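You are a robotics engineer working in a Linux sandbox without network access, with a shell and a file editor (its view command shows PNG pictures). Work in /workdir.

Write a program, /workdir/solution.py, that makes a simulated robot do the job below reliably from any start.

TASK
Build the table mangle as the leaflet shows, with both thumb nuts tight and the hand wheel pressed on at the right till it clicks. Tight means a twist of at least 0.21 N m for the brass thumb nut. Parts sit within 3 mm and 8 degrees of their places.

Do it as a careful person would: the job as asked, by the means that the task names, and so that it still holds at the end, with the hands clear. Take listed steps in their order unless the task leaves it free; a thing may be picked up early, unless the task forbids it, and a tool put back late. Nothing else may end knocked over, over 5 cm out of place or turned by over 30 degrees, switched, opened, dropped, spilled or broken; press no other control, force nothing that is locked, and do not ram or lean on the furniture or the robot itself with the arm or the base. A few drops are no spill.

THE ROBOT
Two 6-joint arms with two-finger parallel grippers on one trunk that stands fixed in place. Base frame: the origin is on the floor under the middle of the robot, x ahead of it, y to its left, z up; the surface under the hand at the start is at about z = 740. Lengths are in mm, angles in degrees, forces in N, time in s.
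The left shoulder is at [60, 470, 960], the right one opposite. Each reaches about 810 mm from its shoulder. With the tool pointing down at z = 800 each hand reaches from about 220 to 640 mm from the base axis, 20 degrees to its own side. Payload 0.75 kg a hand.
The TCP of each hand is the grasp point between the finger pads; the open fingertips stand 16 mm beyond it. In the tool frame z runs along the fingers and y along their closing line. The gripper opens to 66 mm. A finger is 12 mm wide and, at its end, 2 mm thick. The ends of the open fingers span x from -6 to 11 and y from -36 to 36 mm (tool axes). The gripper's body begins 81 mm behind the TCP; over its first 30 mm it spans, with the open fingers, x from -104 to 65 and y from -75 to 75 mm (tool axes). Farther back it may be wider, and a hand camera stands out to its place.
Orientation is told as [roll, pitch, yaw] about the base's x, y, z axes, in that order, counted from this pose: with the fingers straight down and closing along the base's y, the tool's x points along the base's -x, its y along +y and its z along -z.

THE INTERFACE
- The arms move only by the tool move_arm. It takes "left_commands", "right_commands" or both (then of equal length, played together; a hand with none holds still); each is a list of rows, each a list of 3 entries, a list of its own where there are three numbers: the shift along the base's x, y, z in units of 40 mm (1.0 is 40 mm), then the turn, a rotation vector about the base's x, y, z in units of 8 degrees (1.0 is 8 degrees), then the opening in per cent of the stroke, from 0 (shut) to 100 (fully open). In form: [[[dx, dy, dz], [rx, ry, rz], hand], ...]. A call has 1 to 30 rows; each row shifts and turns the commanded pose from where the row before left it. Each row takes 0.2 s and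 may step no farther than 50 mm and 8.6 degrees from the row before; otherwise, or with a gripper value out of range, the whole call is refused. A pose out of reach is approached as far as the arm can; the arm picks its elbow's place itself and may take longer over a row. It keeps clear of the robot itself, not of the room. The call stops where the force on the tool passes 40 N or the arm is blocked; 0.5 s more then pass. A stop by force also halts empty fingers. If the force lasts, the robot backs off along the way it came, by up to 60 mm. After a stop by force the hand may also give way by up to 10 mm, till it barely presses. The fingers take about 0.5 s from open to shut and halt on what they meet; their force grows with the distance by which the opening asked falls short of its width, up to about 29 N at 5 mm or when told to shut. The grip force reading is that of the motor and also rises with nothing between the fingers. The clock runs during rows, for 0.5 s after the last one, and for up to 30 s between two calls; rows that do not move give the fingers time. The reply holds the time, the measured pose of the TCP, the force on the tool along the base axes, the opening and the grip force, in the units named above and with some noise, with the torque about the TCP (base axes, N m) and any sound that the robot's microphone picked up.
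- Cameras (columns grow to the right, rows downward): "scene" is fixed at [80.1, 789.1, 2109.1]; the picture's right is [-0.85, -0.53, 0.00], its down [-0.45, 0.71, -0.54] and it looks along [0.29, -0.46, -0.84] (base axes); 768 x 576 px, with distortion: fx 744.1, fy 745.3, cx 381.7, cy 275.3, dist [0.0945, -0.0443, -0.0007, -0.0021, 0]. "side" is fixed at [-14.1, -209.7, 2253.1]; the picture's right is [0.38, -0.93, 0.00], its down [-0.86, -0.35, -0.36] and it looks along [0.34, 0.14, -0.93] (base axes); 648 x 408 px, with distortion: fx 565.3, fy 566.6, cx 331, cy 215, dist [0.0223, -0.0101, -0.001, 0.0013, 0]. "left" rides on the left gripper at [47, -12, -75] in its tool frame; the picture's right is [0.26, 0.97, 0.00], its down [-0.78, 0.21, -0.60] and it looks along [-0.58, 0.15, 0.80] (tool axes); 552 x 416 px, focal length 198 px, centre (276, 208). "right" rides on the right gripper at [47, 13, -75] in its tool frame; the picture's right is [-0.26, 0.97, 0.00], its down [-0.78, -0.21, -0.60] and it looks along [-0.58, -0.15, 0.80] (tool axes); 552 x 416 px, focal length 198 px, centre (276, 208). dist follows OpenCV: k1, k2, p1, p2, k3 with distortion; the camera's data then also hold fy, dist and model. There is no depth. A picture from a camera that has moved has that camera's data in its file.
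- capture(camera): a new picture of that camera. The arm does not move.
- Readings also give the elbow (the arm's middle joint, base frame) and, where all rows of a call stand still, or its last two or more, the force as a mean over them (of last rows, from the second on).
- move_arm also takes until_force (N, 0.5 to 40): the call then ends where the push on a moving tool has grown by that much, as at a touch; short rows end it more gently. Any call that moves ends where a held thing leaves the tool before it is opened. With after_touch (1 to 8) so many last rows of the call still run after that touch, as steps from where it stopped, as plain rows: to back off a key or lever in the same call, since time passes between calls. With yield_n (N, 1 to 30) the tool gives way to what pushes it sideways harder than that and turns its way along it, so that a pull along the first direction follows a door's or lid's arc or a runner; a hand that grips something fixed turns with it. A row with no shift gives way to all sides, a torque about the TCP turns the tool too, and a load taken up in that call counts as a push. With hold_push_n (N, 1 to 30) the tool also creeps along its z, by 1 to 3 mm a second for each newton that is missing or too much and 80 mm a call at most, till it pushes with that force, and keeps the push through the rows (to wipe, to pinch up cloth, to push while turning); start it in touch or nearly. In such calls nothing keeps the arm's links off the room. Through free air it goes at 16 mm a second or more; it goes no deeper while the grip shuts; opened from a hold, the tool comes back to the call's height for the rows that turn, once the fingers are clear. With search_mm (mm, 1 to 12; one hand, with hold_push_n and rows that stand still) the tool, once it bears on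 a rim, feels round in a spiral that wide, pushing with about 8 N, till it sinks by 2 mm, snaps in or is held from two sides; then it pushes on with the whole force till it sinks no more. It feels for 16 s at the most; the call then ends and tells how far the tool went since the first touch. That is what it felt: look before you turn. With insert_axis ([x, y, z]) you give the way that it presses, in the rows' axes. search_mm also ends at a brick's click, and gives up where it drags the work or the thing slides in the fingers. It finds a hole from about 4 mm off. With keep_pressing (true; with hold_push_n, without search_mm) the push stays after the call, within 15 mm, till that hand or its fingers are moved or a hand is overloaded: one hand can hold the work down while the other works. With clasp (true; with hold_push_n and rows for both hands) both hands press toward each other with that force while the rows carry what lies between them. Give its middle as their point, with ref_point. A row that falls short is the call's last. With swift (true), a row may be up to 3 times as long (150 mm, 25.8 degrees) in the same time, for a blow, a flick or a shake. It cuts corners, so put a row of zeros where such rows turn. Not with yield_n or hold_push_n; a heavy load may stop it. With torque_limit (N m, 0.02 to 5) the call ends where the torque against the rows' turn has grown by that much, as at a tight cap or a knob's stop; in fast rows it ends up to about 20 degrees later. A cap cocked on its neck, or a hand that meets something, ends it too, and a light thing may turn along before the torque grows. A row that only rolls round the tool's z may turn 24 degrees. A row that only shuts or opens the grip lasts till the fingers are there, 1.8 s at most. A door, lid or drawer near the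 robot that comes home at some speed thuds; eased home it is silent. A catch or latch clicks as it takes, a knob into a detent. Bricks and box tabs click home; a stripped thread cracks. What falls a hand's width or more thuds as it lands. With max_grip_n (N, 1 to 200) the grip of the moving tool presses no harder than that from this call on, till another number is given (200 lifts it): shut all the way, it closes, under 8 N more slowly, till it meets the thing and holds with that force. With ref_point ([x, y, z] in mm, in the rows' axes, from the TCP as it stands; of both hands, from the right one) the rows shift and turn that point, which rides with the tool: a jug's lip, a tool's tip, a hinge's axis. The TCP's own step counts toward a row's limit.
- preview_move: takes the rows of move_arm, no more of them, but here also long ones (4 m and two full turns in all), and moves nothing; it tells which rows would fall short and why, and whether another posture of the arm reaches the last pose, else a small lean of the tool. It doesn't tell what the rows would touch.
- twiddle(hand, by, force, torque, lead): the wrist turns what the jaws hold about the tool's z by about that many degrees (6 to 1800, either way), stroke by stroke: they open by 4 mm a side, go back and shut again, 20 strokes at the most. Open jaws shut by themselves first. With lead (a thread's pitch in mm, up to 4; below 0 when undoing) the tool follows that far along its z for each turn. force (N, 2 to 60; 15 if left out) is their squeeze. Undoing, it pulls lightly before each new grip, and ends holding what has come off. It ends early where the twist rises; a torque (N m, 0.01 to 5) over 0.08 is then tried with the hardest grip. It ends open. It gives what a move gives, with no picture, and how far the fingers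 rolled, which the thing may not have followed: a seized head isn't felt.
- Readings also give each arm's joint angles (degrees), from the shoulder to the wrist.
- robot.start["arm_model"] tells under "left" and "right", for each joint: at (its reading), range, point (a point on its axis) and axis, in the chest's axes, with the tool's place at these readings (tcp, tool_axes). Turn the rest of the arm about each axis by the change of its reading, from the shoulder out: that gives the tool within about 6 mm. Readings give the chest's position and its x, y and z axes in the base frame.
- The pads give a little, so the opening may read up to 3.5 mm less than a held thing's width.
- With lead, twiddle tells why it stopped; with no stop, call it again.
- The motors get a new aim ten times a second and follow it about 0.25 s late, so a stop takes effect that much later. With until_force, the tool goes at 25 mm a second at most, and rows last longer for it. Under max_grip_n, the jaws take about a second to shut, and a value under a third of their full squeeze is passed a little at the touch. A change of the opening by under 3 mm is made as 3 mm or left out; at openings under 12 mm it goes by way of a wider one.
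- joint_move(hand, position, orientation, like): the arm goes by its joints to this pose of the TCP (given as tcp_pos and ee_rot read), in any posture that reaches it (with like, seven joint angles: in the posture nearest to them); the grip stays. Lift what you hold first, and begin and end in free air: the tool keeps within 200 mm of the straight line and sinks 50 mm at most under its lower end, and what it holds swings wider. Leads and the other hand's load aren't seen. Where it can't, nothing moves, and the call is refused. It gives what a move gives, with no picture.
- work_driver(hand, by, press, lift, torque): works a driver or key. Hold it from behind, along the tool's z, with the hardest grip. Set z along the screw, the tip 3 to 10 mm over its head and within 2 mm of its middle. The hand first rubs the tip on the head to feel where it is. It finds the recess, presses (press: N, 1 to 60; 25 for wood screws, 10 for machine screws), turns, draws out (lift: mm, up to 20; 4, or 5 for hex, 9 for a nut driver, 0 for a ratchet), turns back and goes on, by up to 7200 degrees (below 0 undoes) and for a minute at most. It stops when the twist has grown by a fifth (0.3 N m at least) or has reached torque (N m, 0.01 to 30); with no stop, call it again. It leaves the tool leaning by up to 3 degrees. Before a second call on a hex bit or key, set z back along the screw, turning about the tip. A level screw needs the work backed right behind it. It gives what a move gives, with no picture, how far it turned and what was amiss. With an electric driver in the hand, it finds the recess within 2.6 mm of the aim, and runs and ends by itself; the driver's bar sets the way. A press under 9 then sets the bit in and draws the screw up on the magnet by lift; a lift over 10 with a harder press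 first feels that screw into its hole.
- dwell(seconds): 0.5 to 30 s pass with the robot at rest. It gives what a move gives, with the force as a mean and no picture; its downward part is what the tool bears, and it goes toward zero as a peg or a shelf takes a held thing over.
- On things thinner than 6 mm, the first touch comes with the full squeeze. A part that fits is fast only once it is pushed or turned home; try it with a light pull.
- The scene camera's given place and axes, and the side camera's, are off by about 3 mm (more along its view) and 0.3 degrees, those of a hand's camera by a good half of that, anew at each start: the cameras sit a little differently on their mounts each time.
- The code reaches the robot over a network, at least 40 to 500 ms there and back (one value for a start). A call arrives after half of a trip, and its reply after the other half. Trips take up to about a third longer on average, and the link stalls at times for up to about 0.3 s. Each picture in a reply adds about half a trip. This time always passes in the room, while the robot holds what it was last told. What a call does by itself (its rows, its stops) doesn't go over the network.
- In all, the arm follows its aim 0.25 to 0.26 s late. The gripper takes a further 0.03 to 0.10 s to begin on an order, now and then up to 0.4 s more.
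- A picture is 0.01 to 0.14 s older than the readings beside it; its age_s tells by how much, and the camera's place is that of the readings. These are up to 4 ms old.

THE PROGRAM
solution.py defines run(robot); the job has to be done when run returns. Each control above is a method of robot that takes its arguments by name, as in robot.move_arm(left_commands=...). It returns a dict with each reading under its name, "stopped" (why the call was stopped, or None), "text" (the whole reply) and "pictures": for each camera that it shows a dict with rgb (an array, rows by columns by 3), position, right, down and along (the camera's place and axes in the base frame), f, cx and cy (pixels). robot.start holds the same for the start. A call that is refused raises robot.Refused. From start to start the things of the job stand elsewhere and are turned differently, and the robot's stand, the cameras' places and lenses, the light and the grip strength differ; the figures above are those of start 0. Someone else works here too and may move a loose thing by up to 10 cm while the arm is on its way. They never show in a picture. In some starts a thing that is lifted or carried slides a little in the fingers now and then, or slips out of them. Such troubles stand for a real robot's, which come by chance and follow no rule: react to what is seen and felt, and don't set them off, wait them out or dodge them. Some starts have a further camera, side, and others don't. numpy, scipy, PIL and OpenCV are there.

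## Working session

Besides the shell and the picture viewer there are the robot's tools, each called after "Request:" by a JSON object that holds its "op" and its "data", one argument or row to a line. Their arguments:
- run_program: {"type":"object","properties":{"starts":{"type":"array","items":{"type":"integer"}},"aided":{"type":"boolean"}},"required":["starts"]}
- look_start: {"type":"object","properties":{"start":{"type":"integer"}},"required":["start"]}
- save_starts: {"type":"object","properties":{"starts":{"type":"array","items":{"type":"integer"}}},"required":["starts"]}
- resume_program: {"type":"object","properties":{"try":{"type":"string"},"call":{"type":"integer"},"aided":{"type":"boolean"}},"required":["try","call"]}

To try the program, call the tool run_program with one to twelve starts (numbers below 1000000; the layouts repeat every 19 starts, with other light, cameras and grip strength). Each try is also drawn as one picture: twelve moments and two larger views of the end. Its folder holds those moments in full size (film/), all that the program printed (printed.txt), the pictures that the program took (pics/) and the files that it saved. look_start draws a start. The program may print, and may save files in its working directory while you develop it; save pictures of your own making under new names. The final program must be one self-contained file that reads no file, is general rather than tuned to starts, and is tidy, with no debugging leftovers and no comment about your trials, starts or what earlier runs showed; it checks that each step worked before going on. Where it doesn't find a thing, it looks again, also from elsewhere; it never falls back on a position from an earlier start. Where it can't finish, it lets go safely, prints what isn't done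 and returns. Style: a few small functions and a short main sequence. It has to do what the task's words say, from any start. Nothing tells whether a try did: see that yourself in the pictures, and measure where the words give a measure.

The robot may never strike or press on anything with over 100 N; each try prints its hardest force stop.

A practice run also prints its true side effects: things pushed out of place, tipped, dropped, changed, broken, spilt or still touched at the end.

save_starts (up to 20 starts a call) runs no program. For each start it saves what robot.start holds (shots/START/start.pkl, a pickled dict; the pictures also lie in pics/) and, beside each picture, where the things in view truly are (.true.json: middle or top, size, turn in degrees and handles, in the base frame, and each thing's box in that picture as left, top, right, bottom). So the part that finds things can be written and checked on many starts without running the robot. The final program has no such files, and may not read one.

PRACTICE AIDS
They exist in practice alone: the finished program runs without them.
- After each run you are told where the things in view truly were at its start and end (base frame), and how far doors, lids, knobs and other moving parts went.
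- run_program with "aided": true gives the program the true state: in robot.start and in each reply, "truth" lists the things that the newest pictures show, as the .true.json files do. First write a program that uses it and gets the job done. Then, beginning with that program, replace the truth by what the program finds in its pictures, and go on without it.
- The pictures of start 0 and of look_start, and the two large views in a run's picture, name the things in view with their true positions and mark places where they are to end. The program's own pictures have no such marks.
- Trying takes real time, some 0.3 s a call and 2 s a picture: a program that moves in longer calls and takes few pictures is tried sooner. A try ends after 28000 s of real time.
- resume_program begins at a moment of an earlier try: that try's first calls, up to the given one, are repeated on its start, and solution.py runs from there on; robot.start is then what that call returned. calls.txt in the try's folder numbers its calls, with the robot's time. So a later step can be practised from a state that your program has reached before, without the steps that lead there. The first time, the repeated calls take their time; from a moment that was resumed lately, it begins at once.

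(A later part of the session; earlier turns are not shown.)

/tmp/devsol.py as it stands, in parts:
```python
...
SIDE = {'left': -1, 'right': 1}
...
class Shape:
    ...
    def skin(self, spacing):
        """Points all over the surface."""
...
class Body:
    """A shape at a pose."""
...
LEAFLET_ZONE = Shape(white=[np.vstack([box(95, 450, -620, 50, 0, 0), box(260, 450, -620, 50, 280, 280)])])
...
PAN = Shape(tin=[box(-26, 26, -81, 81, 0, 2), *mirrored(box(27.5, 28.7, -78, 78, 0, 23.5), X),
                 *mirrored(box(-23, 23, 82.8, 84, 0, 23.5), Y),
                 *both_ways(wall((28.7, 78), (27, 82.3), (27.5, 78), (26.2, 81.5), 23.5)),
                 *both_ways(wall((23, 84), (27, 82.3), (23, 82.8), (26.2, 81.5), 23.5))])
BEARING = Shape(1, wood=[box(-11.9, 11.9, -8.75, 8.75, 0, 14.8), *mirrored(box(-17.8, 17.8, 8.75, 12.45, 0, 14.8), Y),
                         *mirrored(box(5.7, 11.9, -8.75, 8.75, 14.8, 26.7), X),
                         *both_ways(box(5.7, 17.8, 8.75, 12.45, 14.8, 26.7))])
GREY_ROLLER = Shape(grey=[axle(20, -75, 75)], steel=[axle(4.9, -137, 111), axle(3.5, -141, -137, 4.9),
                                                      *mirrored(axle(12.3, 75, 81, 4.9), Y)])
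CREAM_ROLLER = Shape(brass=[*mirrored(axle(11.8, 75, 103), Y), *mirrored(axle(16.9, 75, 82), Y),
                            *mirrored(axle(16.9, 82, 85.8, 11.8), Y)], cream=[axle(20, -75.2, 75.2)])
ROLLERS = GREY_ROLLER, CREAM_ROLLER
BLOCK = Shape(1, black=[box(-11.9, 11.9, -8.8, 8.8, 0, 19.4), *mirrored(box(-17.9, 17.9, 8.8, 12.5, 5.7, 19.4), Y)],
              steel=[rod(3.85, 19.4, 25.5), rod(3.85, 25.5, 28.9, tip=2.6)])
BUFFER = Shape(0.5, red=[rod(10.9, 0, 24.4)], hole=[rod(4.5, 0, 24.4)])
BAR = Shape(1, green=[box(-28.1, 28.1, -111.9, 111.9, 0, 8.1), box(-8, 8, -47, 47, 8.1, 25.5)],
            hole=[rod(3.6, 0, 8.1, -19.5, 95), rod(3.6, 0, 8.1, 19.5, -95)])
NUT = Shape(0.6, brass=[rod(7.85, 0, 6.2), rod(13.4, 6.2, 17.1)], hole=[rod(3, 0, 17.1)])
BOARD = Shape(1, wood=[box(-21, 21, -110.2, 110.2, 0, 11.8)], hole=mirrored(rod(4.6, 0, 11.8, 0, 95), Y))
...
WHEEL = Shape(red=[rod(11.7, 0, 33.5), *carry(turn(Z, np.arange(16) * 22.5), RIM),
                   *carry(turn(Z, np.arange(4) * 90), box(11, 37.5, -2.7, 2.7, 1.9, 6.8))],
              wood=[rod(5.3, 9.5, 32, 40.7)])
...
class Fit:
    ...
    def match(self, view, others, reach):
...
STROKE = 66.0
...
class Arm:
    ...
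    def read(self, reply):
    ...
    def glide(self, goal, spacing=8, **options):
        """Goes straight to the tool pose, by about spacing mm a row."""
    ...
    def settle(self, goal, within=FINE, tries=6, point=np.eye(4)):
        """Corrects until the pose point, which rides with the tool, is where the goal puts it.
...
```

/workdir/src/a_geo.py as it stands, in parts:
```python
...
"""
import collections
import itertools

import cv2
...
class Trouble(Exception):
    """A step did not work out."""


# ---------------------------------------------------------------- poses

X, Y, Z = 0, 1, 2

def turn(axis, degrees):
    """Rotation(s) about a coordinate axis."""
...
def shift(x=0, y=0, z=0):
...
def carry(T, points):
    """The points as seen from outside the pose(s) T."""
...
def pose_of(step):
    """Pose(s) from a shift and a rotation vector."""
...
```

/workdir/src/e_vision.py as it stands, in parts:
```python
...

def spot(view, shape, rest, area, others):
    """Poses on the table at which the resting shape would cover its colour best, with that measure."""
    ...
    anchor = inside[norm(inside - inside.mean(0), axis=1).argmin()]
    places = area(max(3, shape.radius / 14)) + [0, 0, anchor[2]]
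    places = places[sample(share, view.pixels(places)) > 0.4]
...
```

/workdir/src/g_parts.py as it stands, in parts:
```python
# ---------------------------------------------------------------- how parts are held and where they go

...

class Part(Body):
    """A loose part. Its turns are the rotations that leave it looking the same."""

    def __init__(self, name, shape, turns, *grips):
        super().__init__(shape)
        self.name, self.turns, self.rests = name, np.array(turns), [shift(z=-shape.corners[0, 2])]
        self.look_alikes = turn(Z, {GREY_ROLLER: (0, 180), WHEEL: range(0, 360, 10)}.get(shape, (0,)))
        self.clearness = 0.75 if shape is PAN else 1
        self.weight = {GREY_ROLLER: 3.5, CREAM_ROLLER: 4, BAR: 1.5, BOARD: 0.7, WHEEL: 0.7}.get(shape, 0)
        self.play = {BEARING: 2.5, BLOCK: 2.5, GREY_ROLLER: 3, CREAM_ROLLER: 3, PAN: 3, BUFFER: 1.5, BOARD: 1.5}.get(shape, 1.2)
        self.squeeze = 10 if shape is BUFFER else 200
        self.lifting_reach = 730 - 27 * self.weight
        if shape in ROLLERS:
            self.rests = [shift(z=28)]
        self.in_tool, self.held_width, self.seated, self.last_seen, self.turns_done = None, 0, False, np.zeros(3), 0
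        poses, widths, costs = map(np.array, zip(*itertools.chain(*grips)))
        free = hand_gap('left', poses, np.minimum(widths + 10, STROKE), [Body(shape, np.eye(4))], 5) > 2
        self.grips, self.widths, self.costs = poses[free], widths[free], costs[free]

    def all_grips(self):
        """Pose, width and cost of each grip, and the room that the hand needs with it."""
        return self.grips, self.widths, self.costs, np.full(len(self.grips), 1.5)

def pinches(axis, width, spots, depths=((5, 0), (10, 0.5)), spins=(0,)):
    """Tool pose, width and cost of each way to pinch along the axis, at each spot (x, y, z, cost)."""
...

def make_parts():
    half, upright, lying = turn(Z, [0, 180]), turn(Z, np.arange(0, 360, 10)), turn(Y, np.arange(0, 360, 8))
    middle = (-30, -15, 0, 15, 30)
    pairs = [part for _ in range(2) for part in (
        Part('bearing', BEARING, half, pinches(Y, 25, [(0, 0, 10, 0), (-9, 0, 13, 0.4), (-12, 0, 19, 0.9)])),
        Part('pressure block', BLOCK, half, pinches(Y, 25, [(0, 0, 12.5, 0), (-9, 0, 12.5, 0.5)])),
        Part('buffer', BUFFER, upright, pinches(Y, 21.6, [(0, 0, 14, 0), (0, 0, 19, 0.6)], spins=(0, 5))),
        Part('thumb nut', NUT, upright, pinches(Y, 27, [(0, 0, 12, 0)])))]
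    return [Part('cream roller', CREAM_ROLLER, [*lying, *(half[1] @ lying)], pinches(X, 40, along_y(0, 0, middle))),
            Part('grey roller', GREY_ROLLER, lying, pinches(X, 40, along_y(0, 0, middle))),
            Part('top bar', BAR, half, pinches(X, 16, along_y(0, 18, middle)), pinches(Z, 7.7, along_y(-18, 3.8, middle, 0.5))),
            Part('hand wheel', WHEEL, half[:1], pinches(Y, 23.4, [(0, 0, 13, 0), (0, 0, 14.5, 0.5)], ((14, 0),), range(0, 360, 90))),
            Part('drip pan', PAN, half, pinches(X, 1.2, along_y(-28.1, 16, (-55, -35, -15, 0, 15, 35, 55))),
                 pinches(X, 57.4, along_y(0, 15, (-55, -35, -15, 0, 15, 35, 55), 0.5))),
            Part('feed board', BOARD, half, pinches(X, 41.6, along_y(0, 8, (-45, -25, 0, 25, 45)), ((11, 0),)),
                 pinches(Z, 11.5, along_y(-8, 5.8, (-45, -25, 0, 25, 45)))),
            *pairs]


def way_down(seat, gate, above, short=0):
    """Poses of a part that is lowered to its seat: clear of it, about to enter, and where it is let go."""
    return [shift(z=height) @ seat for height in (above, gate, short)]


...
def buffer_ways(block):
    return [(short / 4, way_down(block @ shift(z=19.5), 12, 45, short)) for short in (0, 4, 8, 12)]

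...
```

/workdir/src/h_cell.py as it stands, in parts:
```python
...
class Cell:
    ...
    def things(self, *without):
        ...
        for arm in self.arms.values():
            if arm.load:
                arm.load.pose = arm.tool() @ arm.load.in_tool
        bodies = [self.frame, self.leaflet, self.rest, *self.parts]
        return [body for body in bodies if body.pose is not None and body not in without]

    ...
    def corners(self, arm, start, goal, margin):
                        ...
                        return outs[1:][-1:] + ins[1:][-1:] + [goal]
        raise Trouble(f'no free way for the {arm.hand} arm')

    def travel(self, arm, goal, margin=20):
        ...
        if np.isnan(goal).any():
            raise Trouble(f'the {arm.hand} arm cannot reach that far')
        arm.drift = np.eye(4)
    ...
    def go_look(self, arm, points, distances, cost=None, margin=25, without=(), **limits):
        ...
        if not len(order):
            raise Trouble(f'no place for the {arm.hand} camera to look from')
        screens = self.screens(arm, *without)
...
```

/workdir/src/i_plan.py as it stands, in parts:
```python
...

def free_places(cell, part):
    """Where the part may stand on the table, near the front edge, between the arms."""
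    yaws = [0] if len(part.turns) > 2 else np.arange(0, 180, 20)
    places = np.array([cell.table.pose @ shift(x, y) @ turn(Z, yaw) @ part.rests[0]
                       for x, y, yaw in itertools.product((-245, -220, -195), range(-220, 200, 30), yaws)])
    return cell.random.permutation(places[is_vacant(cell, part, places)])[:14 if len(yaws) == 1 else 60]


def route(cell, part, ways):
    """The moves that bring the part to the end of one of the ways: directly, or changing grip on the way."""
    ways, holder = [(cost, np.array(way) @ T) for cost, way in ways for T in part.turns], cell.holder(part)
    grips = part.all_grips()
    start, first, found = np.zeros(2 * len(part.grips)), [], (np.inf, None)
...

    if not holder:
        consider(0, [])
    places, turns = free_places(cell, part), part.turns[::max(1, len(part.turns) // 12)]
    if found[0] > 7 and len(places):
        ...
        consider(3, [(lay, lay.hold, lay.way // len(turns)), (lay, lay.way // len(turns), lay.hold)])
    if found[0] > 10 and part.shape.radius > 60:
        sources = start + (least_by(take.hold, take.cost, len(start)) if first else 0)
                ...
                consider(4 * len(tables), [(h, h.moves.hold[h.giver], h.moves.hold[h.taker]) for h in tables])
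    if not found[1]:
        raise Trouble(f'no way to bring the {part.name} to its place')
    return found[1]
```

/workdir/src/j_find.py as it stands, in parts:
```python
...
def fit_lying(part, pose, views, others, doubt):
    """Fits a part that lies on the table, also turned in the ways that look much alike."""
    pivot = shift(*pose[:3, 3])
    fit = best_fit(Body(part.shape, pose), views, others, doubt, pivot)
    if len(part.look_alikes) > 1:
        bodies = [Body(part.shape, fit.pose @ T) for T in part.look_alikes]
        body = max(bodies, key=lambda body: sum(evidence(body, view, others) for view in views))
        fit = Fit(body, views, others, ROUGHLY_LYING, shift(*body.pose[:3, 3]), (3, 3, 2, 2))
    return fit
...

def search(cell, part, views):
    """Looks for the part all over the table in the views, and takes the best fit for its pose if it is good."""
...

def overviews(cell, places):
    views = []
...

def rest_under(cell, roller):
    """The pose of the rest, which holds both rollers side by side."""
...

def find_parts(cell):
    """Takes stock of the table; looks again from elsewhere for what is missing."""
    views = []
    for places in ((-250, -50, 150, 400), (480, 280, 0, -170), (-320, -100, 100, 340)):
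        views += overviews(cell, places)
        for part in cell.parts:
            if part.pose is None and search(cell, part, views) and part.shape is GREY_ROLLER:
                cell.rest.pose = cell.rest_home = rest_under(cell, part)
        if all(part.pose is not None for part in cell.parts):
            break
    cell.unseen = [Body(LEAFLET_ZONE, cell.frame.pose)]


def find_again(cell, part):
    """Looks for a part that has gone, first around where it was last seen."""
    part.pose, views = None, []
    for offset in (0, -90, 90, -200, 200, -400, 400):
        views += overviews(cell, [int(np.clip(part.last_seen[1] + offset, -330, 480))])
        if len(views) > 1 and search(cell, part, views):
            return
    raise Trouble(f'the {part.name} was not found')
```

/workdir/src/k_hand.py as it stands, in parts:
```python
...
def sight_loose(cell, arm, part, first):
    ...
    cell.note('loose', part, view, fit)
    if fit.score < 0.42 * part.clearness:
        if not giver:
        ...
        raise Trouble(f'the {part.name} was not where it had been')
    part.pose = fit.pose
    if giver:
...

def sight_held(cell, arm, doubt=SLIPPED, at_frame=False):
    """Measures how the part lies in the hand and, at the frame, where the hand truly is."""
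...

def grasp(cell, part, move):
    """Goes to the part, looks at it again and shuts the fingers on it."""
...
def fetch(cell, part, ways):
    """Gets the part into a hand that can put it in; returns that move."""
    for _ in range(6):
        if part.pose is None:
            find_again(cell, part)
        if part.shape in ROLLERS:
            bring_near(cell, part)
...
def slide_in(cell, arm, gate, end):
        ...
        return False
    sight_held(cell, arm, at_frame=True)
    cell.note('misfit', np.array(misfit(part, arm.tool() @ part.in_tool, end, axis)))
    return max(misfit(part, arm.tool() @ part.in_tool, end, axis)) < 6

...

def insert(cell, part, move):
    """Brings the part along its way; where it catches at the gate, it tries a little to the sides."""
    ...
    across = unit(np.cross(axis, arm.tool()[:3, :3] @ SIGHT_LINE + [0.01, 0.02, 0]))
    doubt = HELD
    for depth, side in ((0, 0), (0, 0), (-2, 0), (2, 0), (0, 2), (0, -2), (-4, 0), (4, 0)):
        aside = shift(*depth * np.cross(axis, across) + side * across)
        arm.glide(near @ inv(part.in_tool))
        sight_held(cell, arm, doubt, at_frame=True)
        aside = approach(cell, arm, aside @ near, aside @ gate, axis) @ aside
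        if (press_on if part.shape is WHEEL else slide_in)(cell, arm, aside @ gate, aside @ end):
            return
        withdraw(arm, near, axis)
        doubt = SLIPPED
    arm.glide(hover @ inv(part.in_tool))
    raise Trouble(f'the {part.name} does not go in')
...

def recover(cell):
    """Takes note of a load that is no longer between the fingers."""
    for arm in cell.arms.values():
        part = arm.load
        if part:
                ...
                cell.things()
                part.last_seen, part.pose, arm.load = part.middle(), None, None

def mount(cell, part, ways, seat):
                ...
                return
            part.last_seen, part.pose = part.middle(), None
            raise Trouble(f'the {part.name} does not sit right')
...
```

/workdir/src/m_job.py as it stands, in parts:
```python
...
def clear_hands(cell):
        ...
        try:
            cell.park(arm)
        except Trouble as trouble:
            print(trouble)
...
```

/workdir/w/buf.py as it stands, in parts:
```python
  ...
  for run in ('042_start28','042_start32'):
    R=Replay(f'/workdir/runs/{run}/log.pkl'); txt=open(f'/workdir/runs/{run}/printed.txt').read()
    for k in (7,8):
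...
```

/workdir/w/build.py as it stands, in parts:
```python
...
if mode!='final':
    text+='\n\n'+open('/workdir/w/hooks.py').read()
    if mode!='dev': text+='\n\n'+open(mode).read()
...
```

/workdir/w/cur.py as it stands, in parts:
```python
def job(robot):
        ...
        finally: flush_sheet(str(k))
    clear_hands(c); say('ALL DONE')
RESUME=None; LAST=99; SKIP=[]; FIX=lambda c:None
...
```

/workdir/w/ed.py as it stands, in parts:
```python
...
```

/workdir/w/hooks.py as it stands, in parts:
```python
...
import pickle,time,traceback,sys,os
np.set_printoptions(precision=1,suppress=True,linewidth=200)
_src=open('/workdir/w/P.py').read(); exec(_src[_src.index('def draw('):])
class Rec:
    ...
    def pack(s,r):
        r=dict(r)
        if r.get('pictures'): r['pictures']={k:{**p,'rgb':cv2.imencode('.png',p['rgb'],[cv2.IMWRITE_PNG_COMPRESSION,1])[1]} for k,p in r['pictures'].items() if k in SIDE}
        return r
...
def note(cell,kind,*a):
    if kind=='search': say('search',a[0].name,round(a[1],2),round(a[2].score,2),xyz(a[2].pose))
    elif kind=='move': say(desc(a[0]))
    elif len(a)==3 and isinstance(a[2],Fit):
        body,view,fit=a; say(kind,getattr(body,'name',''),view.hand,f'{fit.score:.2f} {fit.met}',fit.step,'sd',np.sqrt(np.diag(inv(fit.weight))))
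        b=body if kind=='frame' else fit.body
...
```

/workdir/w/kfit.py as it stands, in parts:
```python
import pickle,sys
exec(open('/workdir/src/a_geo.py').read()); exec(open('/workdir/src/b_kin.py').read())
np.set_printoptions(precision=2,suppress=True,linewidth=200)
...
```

```bash
cd /workdir && cat > /tmp/e.py <<'EOF'
exec(open('/workdir/w/ed.py').read())
between('g_parts.py',"class Part(Body)","    def all_grips",'''class Part(Body):
    """A loose part.

    Its turns are the rotations that leave it the same, its look-alikes those that nearly do. Its play is how far
    it may be off as it enters its seat, its clearness how well its edges show, its squeeze the grip it bears."""

    def __init__(self, name, shape, turns, *grips, weight=0, play=1.2, clearness=1, squeeze=200, look_alikes=(0,)):
        super().__init__(shape)
        self.name, self.turns, self.look_alikes = name, np.array(turns), turn(Z, look_alikes)
        self.weight, self.play, self.clearness, self.squeeze = weight, play, clearness, squeeze
        self.lifting_reach = 730 - 27 * weight
        self.rests = [shift(z=28), shift(z=20)] if shape in ROLLERS else resting_poses(shape, self.turns)
        self.in_tool, self.held_width, self.seated, self.last_seen, self.turns_done = None, 0, False, None, 0
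        poses, widths, costs = map(np.array, zip(*itertools.chain(*grips)))
        free = hand_gap('left', poses, np.minimum(widths + 10, STROKE), [Body(shape, np.eye(4))], 5) > 2
        self.grips, self.widths, self.costs = poses[free], widths[free], costs[free]

    def lose(self):
        self.last_seen, self.pose = self.middle(), None

''')
sub('g_parts.py',"def pinches(",'''def resting_poses(shape, turns):
    """The different poses in which the shape can lie on a table, the upright one first."""
    points = np.vstack([hull.points for hull in shape.hulls])
    centre = np.average([hull.points.mean(0) for hull in shape.hulls], 0, [hull.volume for hull in shape.hulls])
    planes = ConvexHull(points).equations
    downs, heights, rests = planes[:, :3], -planes @ np.r_[centre, 1], []
    stable = ((downs @ downs.T) * heights[:, None] < heights + 0.01).all(1) & (heights < heights.min() + 10)
    for i in sorted(np.flatnonzero(stable), key=lambda i: downs[i, 2]):
        if all((turns[:, :3, :3] @ downs[i] @ rest[2, :3]).min() > -0.96 for rest in rests):
            tipped = Rotation.align_vectors([0, 0, -1], downs[i])[0].as_rotvec(degrees=True)
            rests.append(pose_of(np.r_[0, 0, heights[i], tipped]) @ shift(*-centre))
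    return rests


def pinches(''')
between('g_parts.py',"def make_parts","def way_down",'''def make_parts():
    half, upright, lying = turn(Z, [0, 180]), turn(Z, np.arange(0, 360, 10)), turn(Y, np.arange(0, 360, 8))
    middle, pan, board = (-30, -15, 0, 15, 30), (-55, -35, -15, 0, 15, 35, 55), (-45, -25, 0, 25, 45)
    crosswise = pinches(X, 35.7, along_y(0, 12.5, (-10.5, 10.5), 3), ((5, 0),))
    pairs = [part for _ in range(2) for part in (
        Part('bearing', BEARING, half, pinches(Y, 25, [(0, 0, 10, 0), (-9, 0, 13, 0.4), (-12, 0, 19, 0.9)]), crosswise, play=2.5),
        Part('pressure block', BLOCK, half, pinches(Y, 25, [(0, 0, 12.5, 0), (-9, 0, 12.5, 0.5)]), crosswise, play=2.5),
        Part('buffer', BUFFER, upright, pinches(Y, 21.6, [(0, 0, 14, 0), (0, 0, 19, 0.6)], spins=(0, 5)), play=1.5, squeeze=10),
        Part('thumb nut', NUT, upright, pinches(Y, 27, [(0, 0, 12, 0)], ((5, 0), (10, 0.5), (13, 2)))))]
    return [Part('cream roller', CREAM_ROLLER, [*lying, *(half[1] @ lying)], pinches(X, 40, along_y(0, 0, middle)), weight=4, play=3),
            Part('grey roller', GREY_ROLLER, lying, pinches(X, 40, along_y(0, 0, middle)), weight=3.5, play=3, look_alikes=(0, 180)),
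            Part('top bar', BAR, half, pinches(X, 16, along_y(0, 18, middle)), pinches(Z, 7.7, along_y(-18, 3.8, middle, 0.5)),
                 weight=1.5),
            Part('hand wheel', WHEEL, half[:1], pinches(Y, 23.4, [(0, 0, 13, 0), (0, 0, 14.5, 0.5)], ((14, 0),), range(0, 360, 90)),
                 weight=0.7, look_alikes=range(0, 360, 10)),
            Part('drip pan', PAN, half, pinches(X, 1.2, along_y(-28.1, 16, pan)), pinches(X, 57.4, along_y(0, 15, pan, 0.5)),
                 play=3, clearness=0.75),
            Part('feed board', BOARD, half, pinches(X, 41.6, along_y(0, 8, board), ((11, 0),)),
                 pinches(Z, 11.5, along_y(-8, 5.8, board)), weight=0.7, play=1.5),
            *pairs]


''')
sub('g_parts.py',"way_down(block @ shift(z=19.5), 12, 45, short)","way_down(block @ shift(z=19.5), 27.3, 45, short)")
between('j_find.py',"def search(","def overviews",'''def search(cell, part, views, rest, places):
    """Fits of the part, lying so, at those of the places where the views show its colour best; with merits, best first."""
    others, fits = cell.things() + [Body(LEAFLET_ZONE, cell.frame.pose)], []
    found = [(colour, pose, view) for view in views for colour, pose in spot(view, part.shape, rest, places, others)]
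    found.sort(key=lambda item: -item[0])
    yaws = (0, 90, 180, 270) if rest[2, 2] < 0.99 else (0, 90) if part.shape in (BEARING, BLOCK) else (0,)
    for colour, pose, view in found[:6]:
        if colour > found[0][0] - 0.25 and all(norm(pose[:3, 3] - fit.pose[:3, 3]) > 6 for _, fit in fits):
            near = [v for v in views if v is view or v.shows(carry(pose, part.shape.skin(10)), others).mean() > 0.6]
            for yaw in yaws:
                fit = fit_lying(part, pose @ inv(rest) @ turn(Z, yaw) @ rest, near, cell.things(), ROUGHLY_LYING)
                fits.append(((fit.score + 0.3 * colour) / part.clearness, fit))
    fits = sorted([(merit, fit) for merit, fit in fits if not overlaps(fit.body, cell.things())], key=lambda pair: -pair[0])
    cell.note('search', part, fits)
    return fits


def table_places(cell, part):
    step = max(3, part.shape.radius / 14)
    x, y = np.meshgrid(np.arange(-270, 300, step), np.arange(-640, 640, step))
    return carry(cell.table.pose, np.dstack([x, y, 0 * x]))


def arm_for(cell, y):
    """The arm that is nearer to y, with the other one out of its way."""
    arm = cell.arms['left' if y > 30 else 'right']
    cell.park(cell.other(arm))
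    return arm


''')
between('j_find.py',"def overviews","def rest_under","")
sub('j_find.py',"""    pivot = shift(*pose[:3, 3])
    fit = best_fit(Body(part.shape, pose), views, others, doubt, pivot)
""","""    body = Body(part.shape, pose)
    fit = best_fit(body, views, others, doubt, shift(*body.middle()))
""")
sub('j_find.py',"shift(*body.pose[:3, 3]), (3, 3, 2, 2))","shift(*body.middle()), (3, 3, 2, 2))")
between('j_find.py',"def find_parts",None,'''def find_parts(cell):
    """Takes stock of the table; looks again from elsewhere for what is missing."""
    views = []
    for tour in ((-250, -50, 150, 400), (480, 280, 0, -170), (-320, -100, 100, 340)):
        views += [cell.overview(arm_for(cell, y), y) for y in tour]
        for part in [part for part in cell.parts if part.pose is None]:
            fits = search(cell, part, views, part.rests[0], table_places(cell, part))
            if fits and fits[0][0] > 0.68:
                part.pose = fits[0][1].pose
                if part.shape is GREY_ROLLER:
                    cell.rest.pose = cell.rest_home = rest_under(cell, part)
        if all(part.pose is not None for part in cell.parts):
            cell.unseen = [Body(LEAFLET_ZONE, cell.frame.pose)]
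            return
    raise Trouble('not found: ' + ', '.join(part.name for part in cell.parts if part.pose is None))


def inspect(cell, part, guess):
    """Looks from near by whether the part lies about where the guess does, in any way; if so, takes that for its pose."""
    arm, points = arm_for(cell, guess.middle()[1]), carry(guess.pose, part.shape.skin(10))
    views = [cell.go_look(arm, points, part.shape.radius + np.array([110, 190]), steepest=a, flattest=b)
             for a, b in ((85, 55), (45, 25))]
    places = table_places(cell, part)
    places = places[None, norm((places - guess.middle())[..., :2], axis=2) < 15 + part.shape.radius]
    fits = [fit for rest in part.rests for _, fit in search(cell, part, views, rest, places)]
    best = max(fits, key=lambda fit: fit.score + 0.01 * fit.pose[2, 2], default=None)
    if best and best.score > 0.5 * part.clearness:
        part.pose = best.pose


def find_again(cell, part):
    """Looks for a part that has gone, first around where it was last seen."""
    views, tried = [], []
    for offset in (0, -90, 90, -200, 200, -400, 400):
        y = int(np.clip(part.last_seen[1] + offset, -330, 480))
        views.append(cell.overview(arm_for(cell, y), y))
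        for merit, fit in search(cell, part, views[-2:], part.rests[0], table_places(cell, part)):
            if merit > max(0.7 - 0.07 * len(views), 0.45) and all(norm(fit.body.middle() - place) > 20 for place in tried):
                tried.append(fit.body.middle())
                with contextlib.suppress(NoWay):
                    inspect(cell, part, fit.body)
                if part.pose is not None:
                    return
    raise Trouble(f'the {part.name} was not found')
''')
sub('a_geo.py',"import collections\n","import collections\nimport contextlib\n")
sub('a_geo.py','''did not work out."""
''','''did not work out."""


class NoWay(Trouble):
    """No plan was found."""
''')
sub('h_cell.py',"raise Trouble(f'no free way","raise NoWay(f'no free way")
sub('h_cell.py',"raise Trouble(f'no place for","raise NoWay(f'no place for")
sub('h_cell.py',"raise Trouble(f'the {arm.hand} arm cannot reach","raise NoWay(f'the {arm.hand} arm cannot reach")
sub('i_plan.py',"raise Trouble(f'no way","raise NoWay(f'no way")
sub('e_vision.py',"def spot(view, shape, rest, area, others):","def spot(view, shape, rest, places, others):")
sub('e_vision.py',"area(max(3, shape.radius / 14)) + [0, 0, anchor[2]]","places + [0, 0, anchor[2]]")
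between('i_plan.py',"def free_places","def route",'''def free_places(cell, part):
    """Where the part may lie on the table, near the front edge, between the arms; one that is tipped may lie tipped again."""
    rests = part.rests if part.pose[2, 2] < 0.3 and not cell.holder(part) else part.rests[:1]
    rests = part.rests[1:] if part.shape in ROLLERS else rests
    poses = [turn(Z, yaw) @ rest for rest in rests
             for yaw in range(0, 360 if rest[2, 2] < 0.99 else 1 if part.shape in (NUT, BUFFER) else 180, 20)]
    places = np.array([cell.table.pose @ shift(x, y) @ pose
                       for x, y, pose in itertools.product((-245, -220, -195), range(-220, 200, 30), poses)])
    return cell.random.permutation(places[is_vacant(cell, part, places)])[:min(10 + 6 * len(poses), 150)]


''')
between('k_hand.py',"    if fit.score < 0.42 * part.clearness:","    part.pose = fit.pose",'''    if fit.score < 0.45 * part.clearness:
        if not giver:
            part.lose()
        raise Trouble(f'the {part.name} was not where it had been')
''')
between('k_hand.py',"def sight_held","def grasp",'''def fit_held(part, view, screens):
    """Fits a held part as it lay; if that is clearly better, as having slid, or swung round between the pads."""
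    pivot = view.tool() @ shift(PAD, 0, 6)
    fit, slid = Fit(part, [view], screens, HELD, pivot), best_fit(part, [view], screens, SLIPPED, pivot)
    fit = slid if slid.score > fit.score + 0.04 else fit
    if fit.score < 0.55 * part.clearness:
        bodies = [Body(part.shape, pivot @ turn(Y, a) @ inv(pivot) @ part.pose) for a in range(-60, 61, 15)]
        swung = max((best_fit(body, [view], screens, 1.3 * SLIPPED, pivot) for body in bodies), key=lambda fit: fit.score)
        fit = swung if swung.score > fit.score + 0.12 else fit
    return fit


def sight_held(cell, arm, at_frame=False):
    """Measures how the part lies in the hand and, at the frame, where the hand truly is."""
    part, view = arm.load, cell.look(arm)
    fit = fit_held(part, view, cell.screens(arm, part))
    cell.note('held', part, view, fit)
    if fit.score > 0.35 * part.clearness:
        part.in_tool = inv(arm.tool()) @ fit.pose
    if at_frame:
        before = view.pose
        cell.note('frame', cell.frame, view, cell.register(view))
        arm.drift = view.pose @ inv(before) @ arm.drift


''')
sub('k_hand.py',"    doubt = HELD\n","")
sub('k_hand.py',"        doubt = SLIPPED\n","")
sub('k_hand.py',"""        arm.glide(near @ inv(part.in_tool))
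        sight_held(cell, arm, doubt, at_frame=True)
""","""        arm.glide(near @ inv(part.in_tool))
        sight_held(cell, arm, at_frame=True)
        check_grip(part, move)
""")
sub('k_hand.py',"""    sight_held(cell, arm, at_frame=True)
    arm.settle(hover""","""    sight_held(cell, arm, at_frame=True)
    check_grip(part, move)
    arm.settle(hover""")
sub('k_hand.py',"def insert(cell",'''def check_grip(part, move):
    if norm(step_between(move.grip, inv(part.in_tool)) / [7, 7, 7, 12, 12, 12]) > 1:
        raise Trouble(f'the {part.name} has shifted in the fingers')


def insert(cell''')
sub('k_hand.py',"""        if part.pose is None:
            find_again(cell, part)
""","""        for lost in [lost for lost in cell.parts if lost.pose is None]:
            find_again(cell, lost)
""")
sub('k_hand.py',"part.last_seen, part.pose, arm.load = part.middle(), None, None","part.lose()\n                arm.load = None")
sub('k_hand.py',"part.last_seen, part.pose = part.middle(), None","part.lose()")
sub('k_hand.py',"""            recover(cell)
""","""            recover(cell)
            if isinstance(trouble, NoWay) and part.pose is not None and not cell.holder(part):
                part.lose()
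""")
sub('k_hand.py',"    for _ in range(6):\n        try:","    for _ in range(8):\n        try:")
sub('m_job.py',"""        try:
            cell.park(arm)""","""        try:
            if arm.load:
                lay(cell, arm.load, fetch(cell, arm.load, lifts(free_places(cell, arm.load), arm.load.turns)))
            cell.park(arm)""")
s=open('/workdir/w/hooks.py').read()
s=s.replace("say('search',a[0].name,round(a[1],2),round(a[2].score,2),xyz(a[2].pose))","say('search',a[0].name,[round(m,2) for m,_ in a[1][:4]],a[1] and round(a[1][0][1].score,2),a[1] and xyz(a[1][0][1].pose))")
s=s.replace("f'{fit.score:.2f} {fit.met}',fit.step,","f'{fit.score:.2f} {fit.met}',step_between(inv(fit.pivot)@body.pose,inv(fit.pivot)@fit.pose) if kind=='held' else fit.step,")
s=s.replace("np.set_printoptions(precision=1,suppress=True,linewidth=200)","np.set_printoptions(precision=1,suppress=True,linewidth=200,legacy='1.25')")
open('/workdir/w/hooks.py','w').write(s)
EOF
python /tmp/e.py; python - <<'EOF'
exec(open('/workdir/w/P.py').read())
for p in make_parts()[:10]: print(p.name,len(p.grips),[(r[2,:3].round(2).tolist(),round(float(carry(r,np.vstack([h.points for h in p.shape.hulls]))[:,2].min()),2)) for r in p.rests],p.rests[0][:3,3])
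EOF
```

```text
cream roller 752 [([0.0, 0.0, 1.0], 7.83), ([0.0, 0.0, 1.0], -0.17)] [ 0.  0. 28.]
grey roller 672 [([0.0, 0.0, 1.0], 7.83), ([0.0, 0.0, 1.0], -0.17)] [ 0.  0. 28.]
top bar 312 [([0.0, 0.0, 1.0], 0.0)] [0. 0. 0.]
hand wheel 248 [([0.0, 0.0, 1.0], 0.0)] [-1.94 -0.    0.  ]
drip pan 1655 [([0.0, 0.0, 1.0], 0.0)] [0. 0. 0.]
feed board 1099 [([0.0, 0.0, 1.0], 0.0), ([-0.0, 0.0, -1.0], -0.0)] [0. 0. 0.]
bearing 960 [([0.0, 0.0, 1.0], 0.0), ([1.0, 0.0, 0.0], -0.0), ([0.0, 1.0, 0.0], -0.0), ([-0.0, 0.0, -1.0], -0.0)] [0. 0. 0.]
pressure block 720 [([0.0, 0.0, 1.0], 0.0), ([0.0, 0.84, 0.54], -0.0), ([0.0, 1.0, 0.0], 0.0), ([-1.0, 0.0, 0.0], -0.0), ([0.0, -0.69, -0.72], -0.0), ([0.53, 0.0, -0.85], 0.0), ([-0.0, 0.0, -1.0], 0.0)] [0. 0. 0.]
buffer 960 [([0.0, 0.0, 1.0], 0.0), ([-0.99, 0.16, 0.0], -0.0), ([-0.0, 0.0, -1.0], 0.0)] [ 0. -0.  0.]
thumb nut 360 [([0.0, 0.0, 1.0], 0.0), ([-0.12, 0.74, 0.67], 0.0), ([-0.71, -0.71, 0.0], -0.0), ([-0.0, 0.0, -1.0], 0.0)] [0. 0. 0.]
```

```bash
cd /workdir && cat > /tmp/e.py <<'EOF'
exec(open('/workdir/w/ed.py').read())
between('g_parts.py',"def resting_poses","def pinches",'''def resting_poses(shape):
    """The different poses in which the shape can lie on a table, the upright one first."""
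    centre = np.average([hull.points.mean(0) for hull in shape.hulls], 0, [hull.volume for hull in shape.hulls])
    planes = ConvexHull(np.vstack([hull.points for hull in shape.hulls])).equations
    downs, heights, rests = planes[:, :3], -planes @ np.r_[centre, 1], {}
    stable = ((downs @ downs.T) * heights[:, None] < heights + 0.01).all(1) & (heights < 30)
    for i in sorted(np.flatnonzero(stable), key=lambda i: downs[i, 2]):
        if all(abs(heights[i] - height) > 0.02 for height in rests):
            tipped = Rotation.align_vectors([0, 0, -1], downs[i])[0].as_rotvec(degrees=True)
            rests[heights[i]] = pose_of(np.r_[0, 0, heights[i], tipped]) @ shift(*-centre)
    return list(rests.values())


''')
sub('g_parts.py',"resting_poses(shape, self.turns)","resting_poses(shape)")
between('i_plan.py',"def free_places","    poses = [turn",'''def free_places(cell, part, tipped=False):
    """Where the part may lie on the table, upright or tipped, near the front edge and between the arms."""
    rests = part.rests[1:] if tipped or part.shape in ROLLERS else part.rests[:1]
''')
between('i_plan.py',"    places, turns = free_places","    if found[0] > 10 and",'''    for tipped, good_enough in ((False, 7), (True, 30)):
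        places, turns = free_places(cell, part, tipped) if found[0] > good_enough else [], part.turns[::len(part.turns) // 12 or 1]
        if len(places):
            lay = Moves('lay', cell, part, grips, lifts(places, turns), WIDE)
            consider(3 + 3 * tipped, [(lay, lay.hold, lay.way // len(turns)), (lay, lay.way // len(turns), lay.hold)])
''')
EOF
python /tmp/e.py; cat > /tmp/a.py <<'EOF'
import sys
a=sys.argv[1:]; sys.argv=['x']; __name__='x'
exec(open('/workdir/w/pl.py').read())
c=setup(int(a[0])); rg=np.random.default_rng(int(a[0]))
for name,ways,seat in all_steps(c):
    ps=[p for p in c.parts if p.name==name and not p.seated]; p=min(ps,key=lambda p:p.pose[1,3]); P=p.pose.copy()
    if p.shape.radius<40 and (seat[1,3]<100)==(a[1]=='r'):
      for rest in p.rests[1:]:
        t=time.time(); p.pose=shift(*P[:2,3],740)@turn(Z,rg.uniform(0,360))@rest
        try: txt=' | '.join(desc(m,seat).replace(' az',' ')+f' u{m.way[-1][2,2]:.1f}' for m in route(c,p,ways))
        except Trouble as e: txt='-------- '
        print(f'{name[-7:]:8s}{rest[2,:3].round(1)} {time.time()-t:4.1f}s',txt,flush=True)
    p.pose=seat; p.seated=True
EOF
(timeout 560 python /tmp/a.py 0 r > /tmp/o1.txt 2>&1) & timeout 560 python /tmp/a.py 2 l > /tmp/o2.txt 2>&1; wait; cat /tmp/o1.txt /tmp/o2.txt | grep -v make | sed -e 's/ L[-0-9]*//g; s/ c[0-9.]*//g'
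```

```text
bearing [1. 0. 0.]  2.1s take:l w25 t18 -131^ u0.0 | put:l w25 t72 0v s0 u1.0
bearing [0. 1. 0.] 39.2s -------- 
bearing [-0.  0. -1.]  6.9s take:l w25 t48 15v u-1.0 | lay:l w25 t42 -140^ u0.0 | lay:l w25 t36 40v u0.0 | put:l w25 t54 0^ s0 u1.0
e block [0.  0.8 0.5] 16.1s take:r w36 t57 96v u0.5 | lay:r w36 t0 150v u1.0 | lay:l w25 t54 -120v u1.0 | put:l w25 t54 0v s20 u1.0
e block [0. 1. 0.] 16.4s take:r w36 t36 23^ u0.0 | lay:r w36 t54 50v u1.0 | lay:l w25 t54 -40^ u1.0 | put:l w25 t54 0^ s20 u1.0
e block [-1.  0.  0.]  1.1s take:r w25 t6 -31v u0.0 | put:r w25 t96 0v s20 u1.0
e block [ 0.  -0.7 -0.7]  4.6s -------- 
e block [ 0.5  0.  -0.8]  6.7s take:r w25 t56 83v u-0.8 | lay:r w25 t56 80v u-0.8 | lay:l w25 t58 -100v u-0.8 | put:l w25 t90 0^ s20 u1.0
buffer  [-1.   0.2  0. ]  6.0s take:r w22 t24 9v u0.0 | put:r w22 t66 0^ s0 u1.0
umb nut [-0.1  0.7  0.7]  2.6s take:r w27 t1 7v u0.7 | put:r w27 t48 60^ s0 u1.0
umb nut [-0.7 -0.7  0. ]  4.0s take:r w27 t8 119^ u0.0 | put:r w27 t84 60v s0 u1.0
umb nut [-0.  0. -1.] 23.7s -------- 
bearing [1. 0. 0.]  1.8s take:l w25 t30 94v u0.0 | put:l w25 t60 0^ s0 u1.0
bearing [0. 1. 0.] 22.5s take:l w36 t18 -163^ u0.0 | lay:l w36 t72 -70v u1.0 | lay:l w25 t42 20v u1.0 | put:l w25 t42 0v s0 u1.0
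bearing [-0.  0. -1.]  4.9s take:l w25 t48 -67v u-1.0 | lay:l w25 t42 60^ u0.0 | lay:l w25 t30 -120v u0.0 | put:l w25 t60 0^ s0 u1.0
e block [0.  0.8 0.5] 13.1s take:l w36 t9 -57v u0.5 | lay:l w36 t66 -70v u1.0 | lay:l w25 t24 -160^ u1.0 | put:l w25 t24 0^ s0 u1.0
e block [0. 1. 0.] 28.0s -------- 
e block [-1.  0.  0.]  1.1s take:l w25 t18 82v u0.0 | put:l w25 t72 0^ s20 u1.0
e block [ 0.  -0.7 -0.7] 28.5s -------- 
e block [ 0.5  0.  -0.8]  1.5s take:l w25 t52 20v u-0.8 | put:l w25 t96 0^ s20 u1.0
buffer  [-1.   0.2  0. ]  2.6s take:l w22 t54 -89v u0.0 | put:l w22 t36 0^ s0 u1.0
umb nut [-0.1  0.7  0.7] 15.5s take:r w27 t42 -24v u0.7 | lay:r w27 t6 90^ u1.0 | lay:l w27 t30 -90^ u1.0 | put:l w27 t30 10^ s0 u1.0
umb nut [-0.7 -0.7  0. ] 10.9s take:r w27 t30 76^ u0.0 | lay:r w27 t60 60v u1.0 | lay:l w27 t30 -90^ u1.0 | put:l w27 t30 10^ s0 u1.0
umb nut [-0.  0. -1.] 36.3s -------- 
```

```bash
cd /workdir && cat > /tmp/e.py <<'EOF'
exec(open('/workdir/w/ed.py').read())
between('i_plan.py',"def free_places","    poses = [turn",'''def free_places(cell, part, any_side=False):
    """Where the part may lie on the table, upright or on any side, near the front edge and between the arms."""
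    rests = part.rests[1:] if part.shape in ROLLERS else part.rests if any_side else part.rests[:1]
''')
sub('i_plan.py',"min(10 + 6 * len(poses), 150)","min(10 + 6 * len(poses), 60 * len(rests))")
between('i_plan.py',"    for tipped, good_enough","    if found[0] > 10 and",'''    if found[0] > 7:
        consider(3, laid(False))
''')
sub('i_plan.py',"""    if not holder:
        consider(0, [])
""","""    def laid(any_side):
        places, turns = free_places(cell, part, any_side), part.turns[::len(part.turns) // 12 or 1]
        lay = Moves('lay', cell, part, grips, lifts([*places, np.eye(4)], turns), WIDE)
        return [(lay, lay.hold, lay.way // len(turns)), (lay, lay.way // len(turns), lay.hold)]

    if not holder:
        consider(0, [])
""")
sub('i_plan.py',"""    if not found[1]:
        raise""","""    for times in (1, 2, 3):
        if not found[1]:
            consider(3 * times, laid(True) * times)
    if not found[1]:
        raise""")
sub('k_hand.py',"    for _ in range(6):\n        for lost","    for _ in range(10):\n        for lost")
EOF
python /tmp/e.py; (timeout 560 python /tmp/a.py 0 r > /tmp/o1.txt 2>&1) & timeout 560 python /tmp/a.py 2 l > /tmp/o2.txt 2>&1; wait; cat /tmp/o1.txt /tmp/o2.txt | grep -v make | sed -e 's/ L[-0-9]*//g; s/ c[0-9.]*//g' | awk 'length>175 || /-----|rror/'
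```

```text
bearing [0. 1. 0.] 47.7s take:l w36 t24 7^ u0.0 | lay:l w36 t66 -70v u-1.0 | lay:l w25 t48 20v u-1.0 | lay:l w25 t42 -140^ u0.0 | lay:l w25 t36 40v u0.0 | put:l w25 t54 0^ s0 u1.0
e block [ 0.  -0.7 -0.7]  9.3s -------- 
umb nut [-0.  0. -1.] 282.0s -------- 
e block [0. 1. 0.] 154.4s take:l w36 t6 -54v u0.0 | lay:l w36 t6 -130v u0.0 | lay:l w36 t24 -130^ u0.0 | lay:l w36 t66 -70v u1.0 | lay:l w25 t24 -160^ u1.0 | put:l w25 t24 0^ s0 u1.0
e block [ 0.  -0.7 -0.7] 162.2s take:l w36 t10 -22v u-0.7 | lay:l w36 t36 -110^ u0.0 | lay:l w36 t24 70^ u0.0 | lay:l w36 t66 -70v u1.0 | lay:l w25 t24 -160^ u1.0 | put:l w25 t24 0^ s0 u1.0
```

```bash
cd /workdir && cat > /tmp/e.py <<'EOF'
exec(open('/workdir/w/ed.py').read())
sub('g_parts.py',"pinches(Y, 27, [(0, 0, 12, 0)], ((5, 0), (10, 0.5), (13, 2)))","pinches(Y, 27, [(0, 0, 12, 0)]), pinches(Y, 27, [(0, 0, 7.5, 4)], ((13, 0),))")
EOF
python /tmp/e.py; sed -i 's/if p.shape.radius<40 and/if p.shape is NUT and/; s/p.rests\[1:\]/p.rests[3:]/' /tmp/a.py; (timeout 300 python /tmp/a.py 0 r > /tmp/o1.txt 2>&1) & timeout 300 python /tmp/a.py 2 l > /tmp/o2.txt 2>&1; wait; cat /tmp/o1.txt /tmp/o2.txt | grep -v make | sed -e 's/ L[-0-9]*//g; s/ c[0-9.]*//g'
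cat > w/sum.py <<'EOF'
"short summary of runs: sum.py 045"
import sys,glob,re
for d in sorted(glob.glob(f'/workdir/runs/{sys.argv[1]}*')):
    try: L=[l.rstrip() for l in open(d+'/printed.txt') if l.strip()]
    except FileNotFoundError: continue
    s=int(d.split('start')[-1]); out=[]; cur=None; low={}
    for l in L:
        m=re.match(r'\[(\d+) \d+s\] (.*)',l)
        if not m:
            if not l.startswith(' '): out.append('\n   !'+l[:110]+'\n  ')
            continue
        n,t=int(m[1]),m[2]
        if t.startswith('====='): out.append(f'| {t.split()[1]}@{n}')
        elif re.match('(take|lay|pass|slide):',t): out.append(t[0].upper())
        elif t.startswith('put:'): w=t.split(); out.append(f'{w[0][-1]}{w[3]}{w[4][-1]}')
        elif t.startswith('poke'): out[-1]+='*'
        elif t.startswith(('FAILED','ALL DONE')): out.append(t)
        elif t.startswith('EVENT') and 'torque grew' not in t: out.append(f'<{n} '+t[6:].replace('None','').replace('; the commanded pose is now the measured one','').strip()[:70]+'>')
        elif t.startswith('twist'): low['tw']=t.split()[1]
        elif t.startswith('press'): low['push']=t.split()[1]
        elif t.startswith('seat'): out.append('s'+re.search(r' 0\.(\d\d) ',t)[1]+''.join(f' {k}={v}' for k,v in low.items())); low={}
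    print(d.split('/')[-1],f'L{s%19}',' '.join(out).rstrip())
EOF
python - <<'EOF'
exec(open('/workdir/w/ed.py').read())
sub('k_hand.py',"        withdraw(arm, near, axis)\n","        cell.note('poke')\n        withdraw(arm, near, axis)\n")
s=open('/workdir/w/hooks.py').read()
s=s.replace("cv2.imencode('.png',p['rgb'],[cv2.IMWRITE_PNG_COMPRESSION,1])[1]} for k,p in r['pictures'].items() if k in SIDE}","cv2.imencode('.png',p['rgb'],[cv2.IMWRITE_PNG_COMPRESSION,1])[1]} for k,p in r['pictures'].items() if k in SIDE}")
EOF
w/go.sh ""; df -h /workdir | tail -1
```

```text
umb nut [-0.  0. -1.] 42.7s take:r w27 t54 49v u-1.0 | lay:r w27 t39 125^ u0.0 | lay:r w27 t15 15v u0.0 | put:r w27 t90 70v s0 u1.0
umb nut [-0.  0. -1.] 67.3s take:r w27 t54 64v u-1.0 | lay:r w27 t39 25^ u0.0 | lay:l w27 t15 -45v u0.0 | put:l w27 t90 0v s0 u1.0
2024 lines
/dev/vda        252G  2.4G   79G   3% /
```

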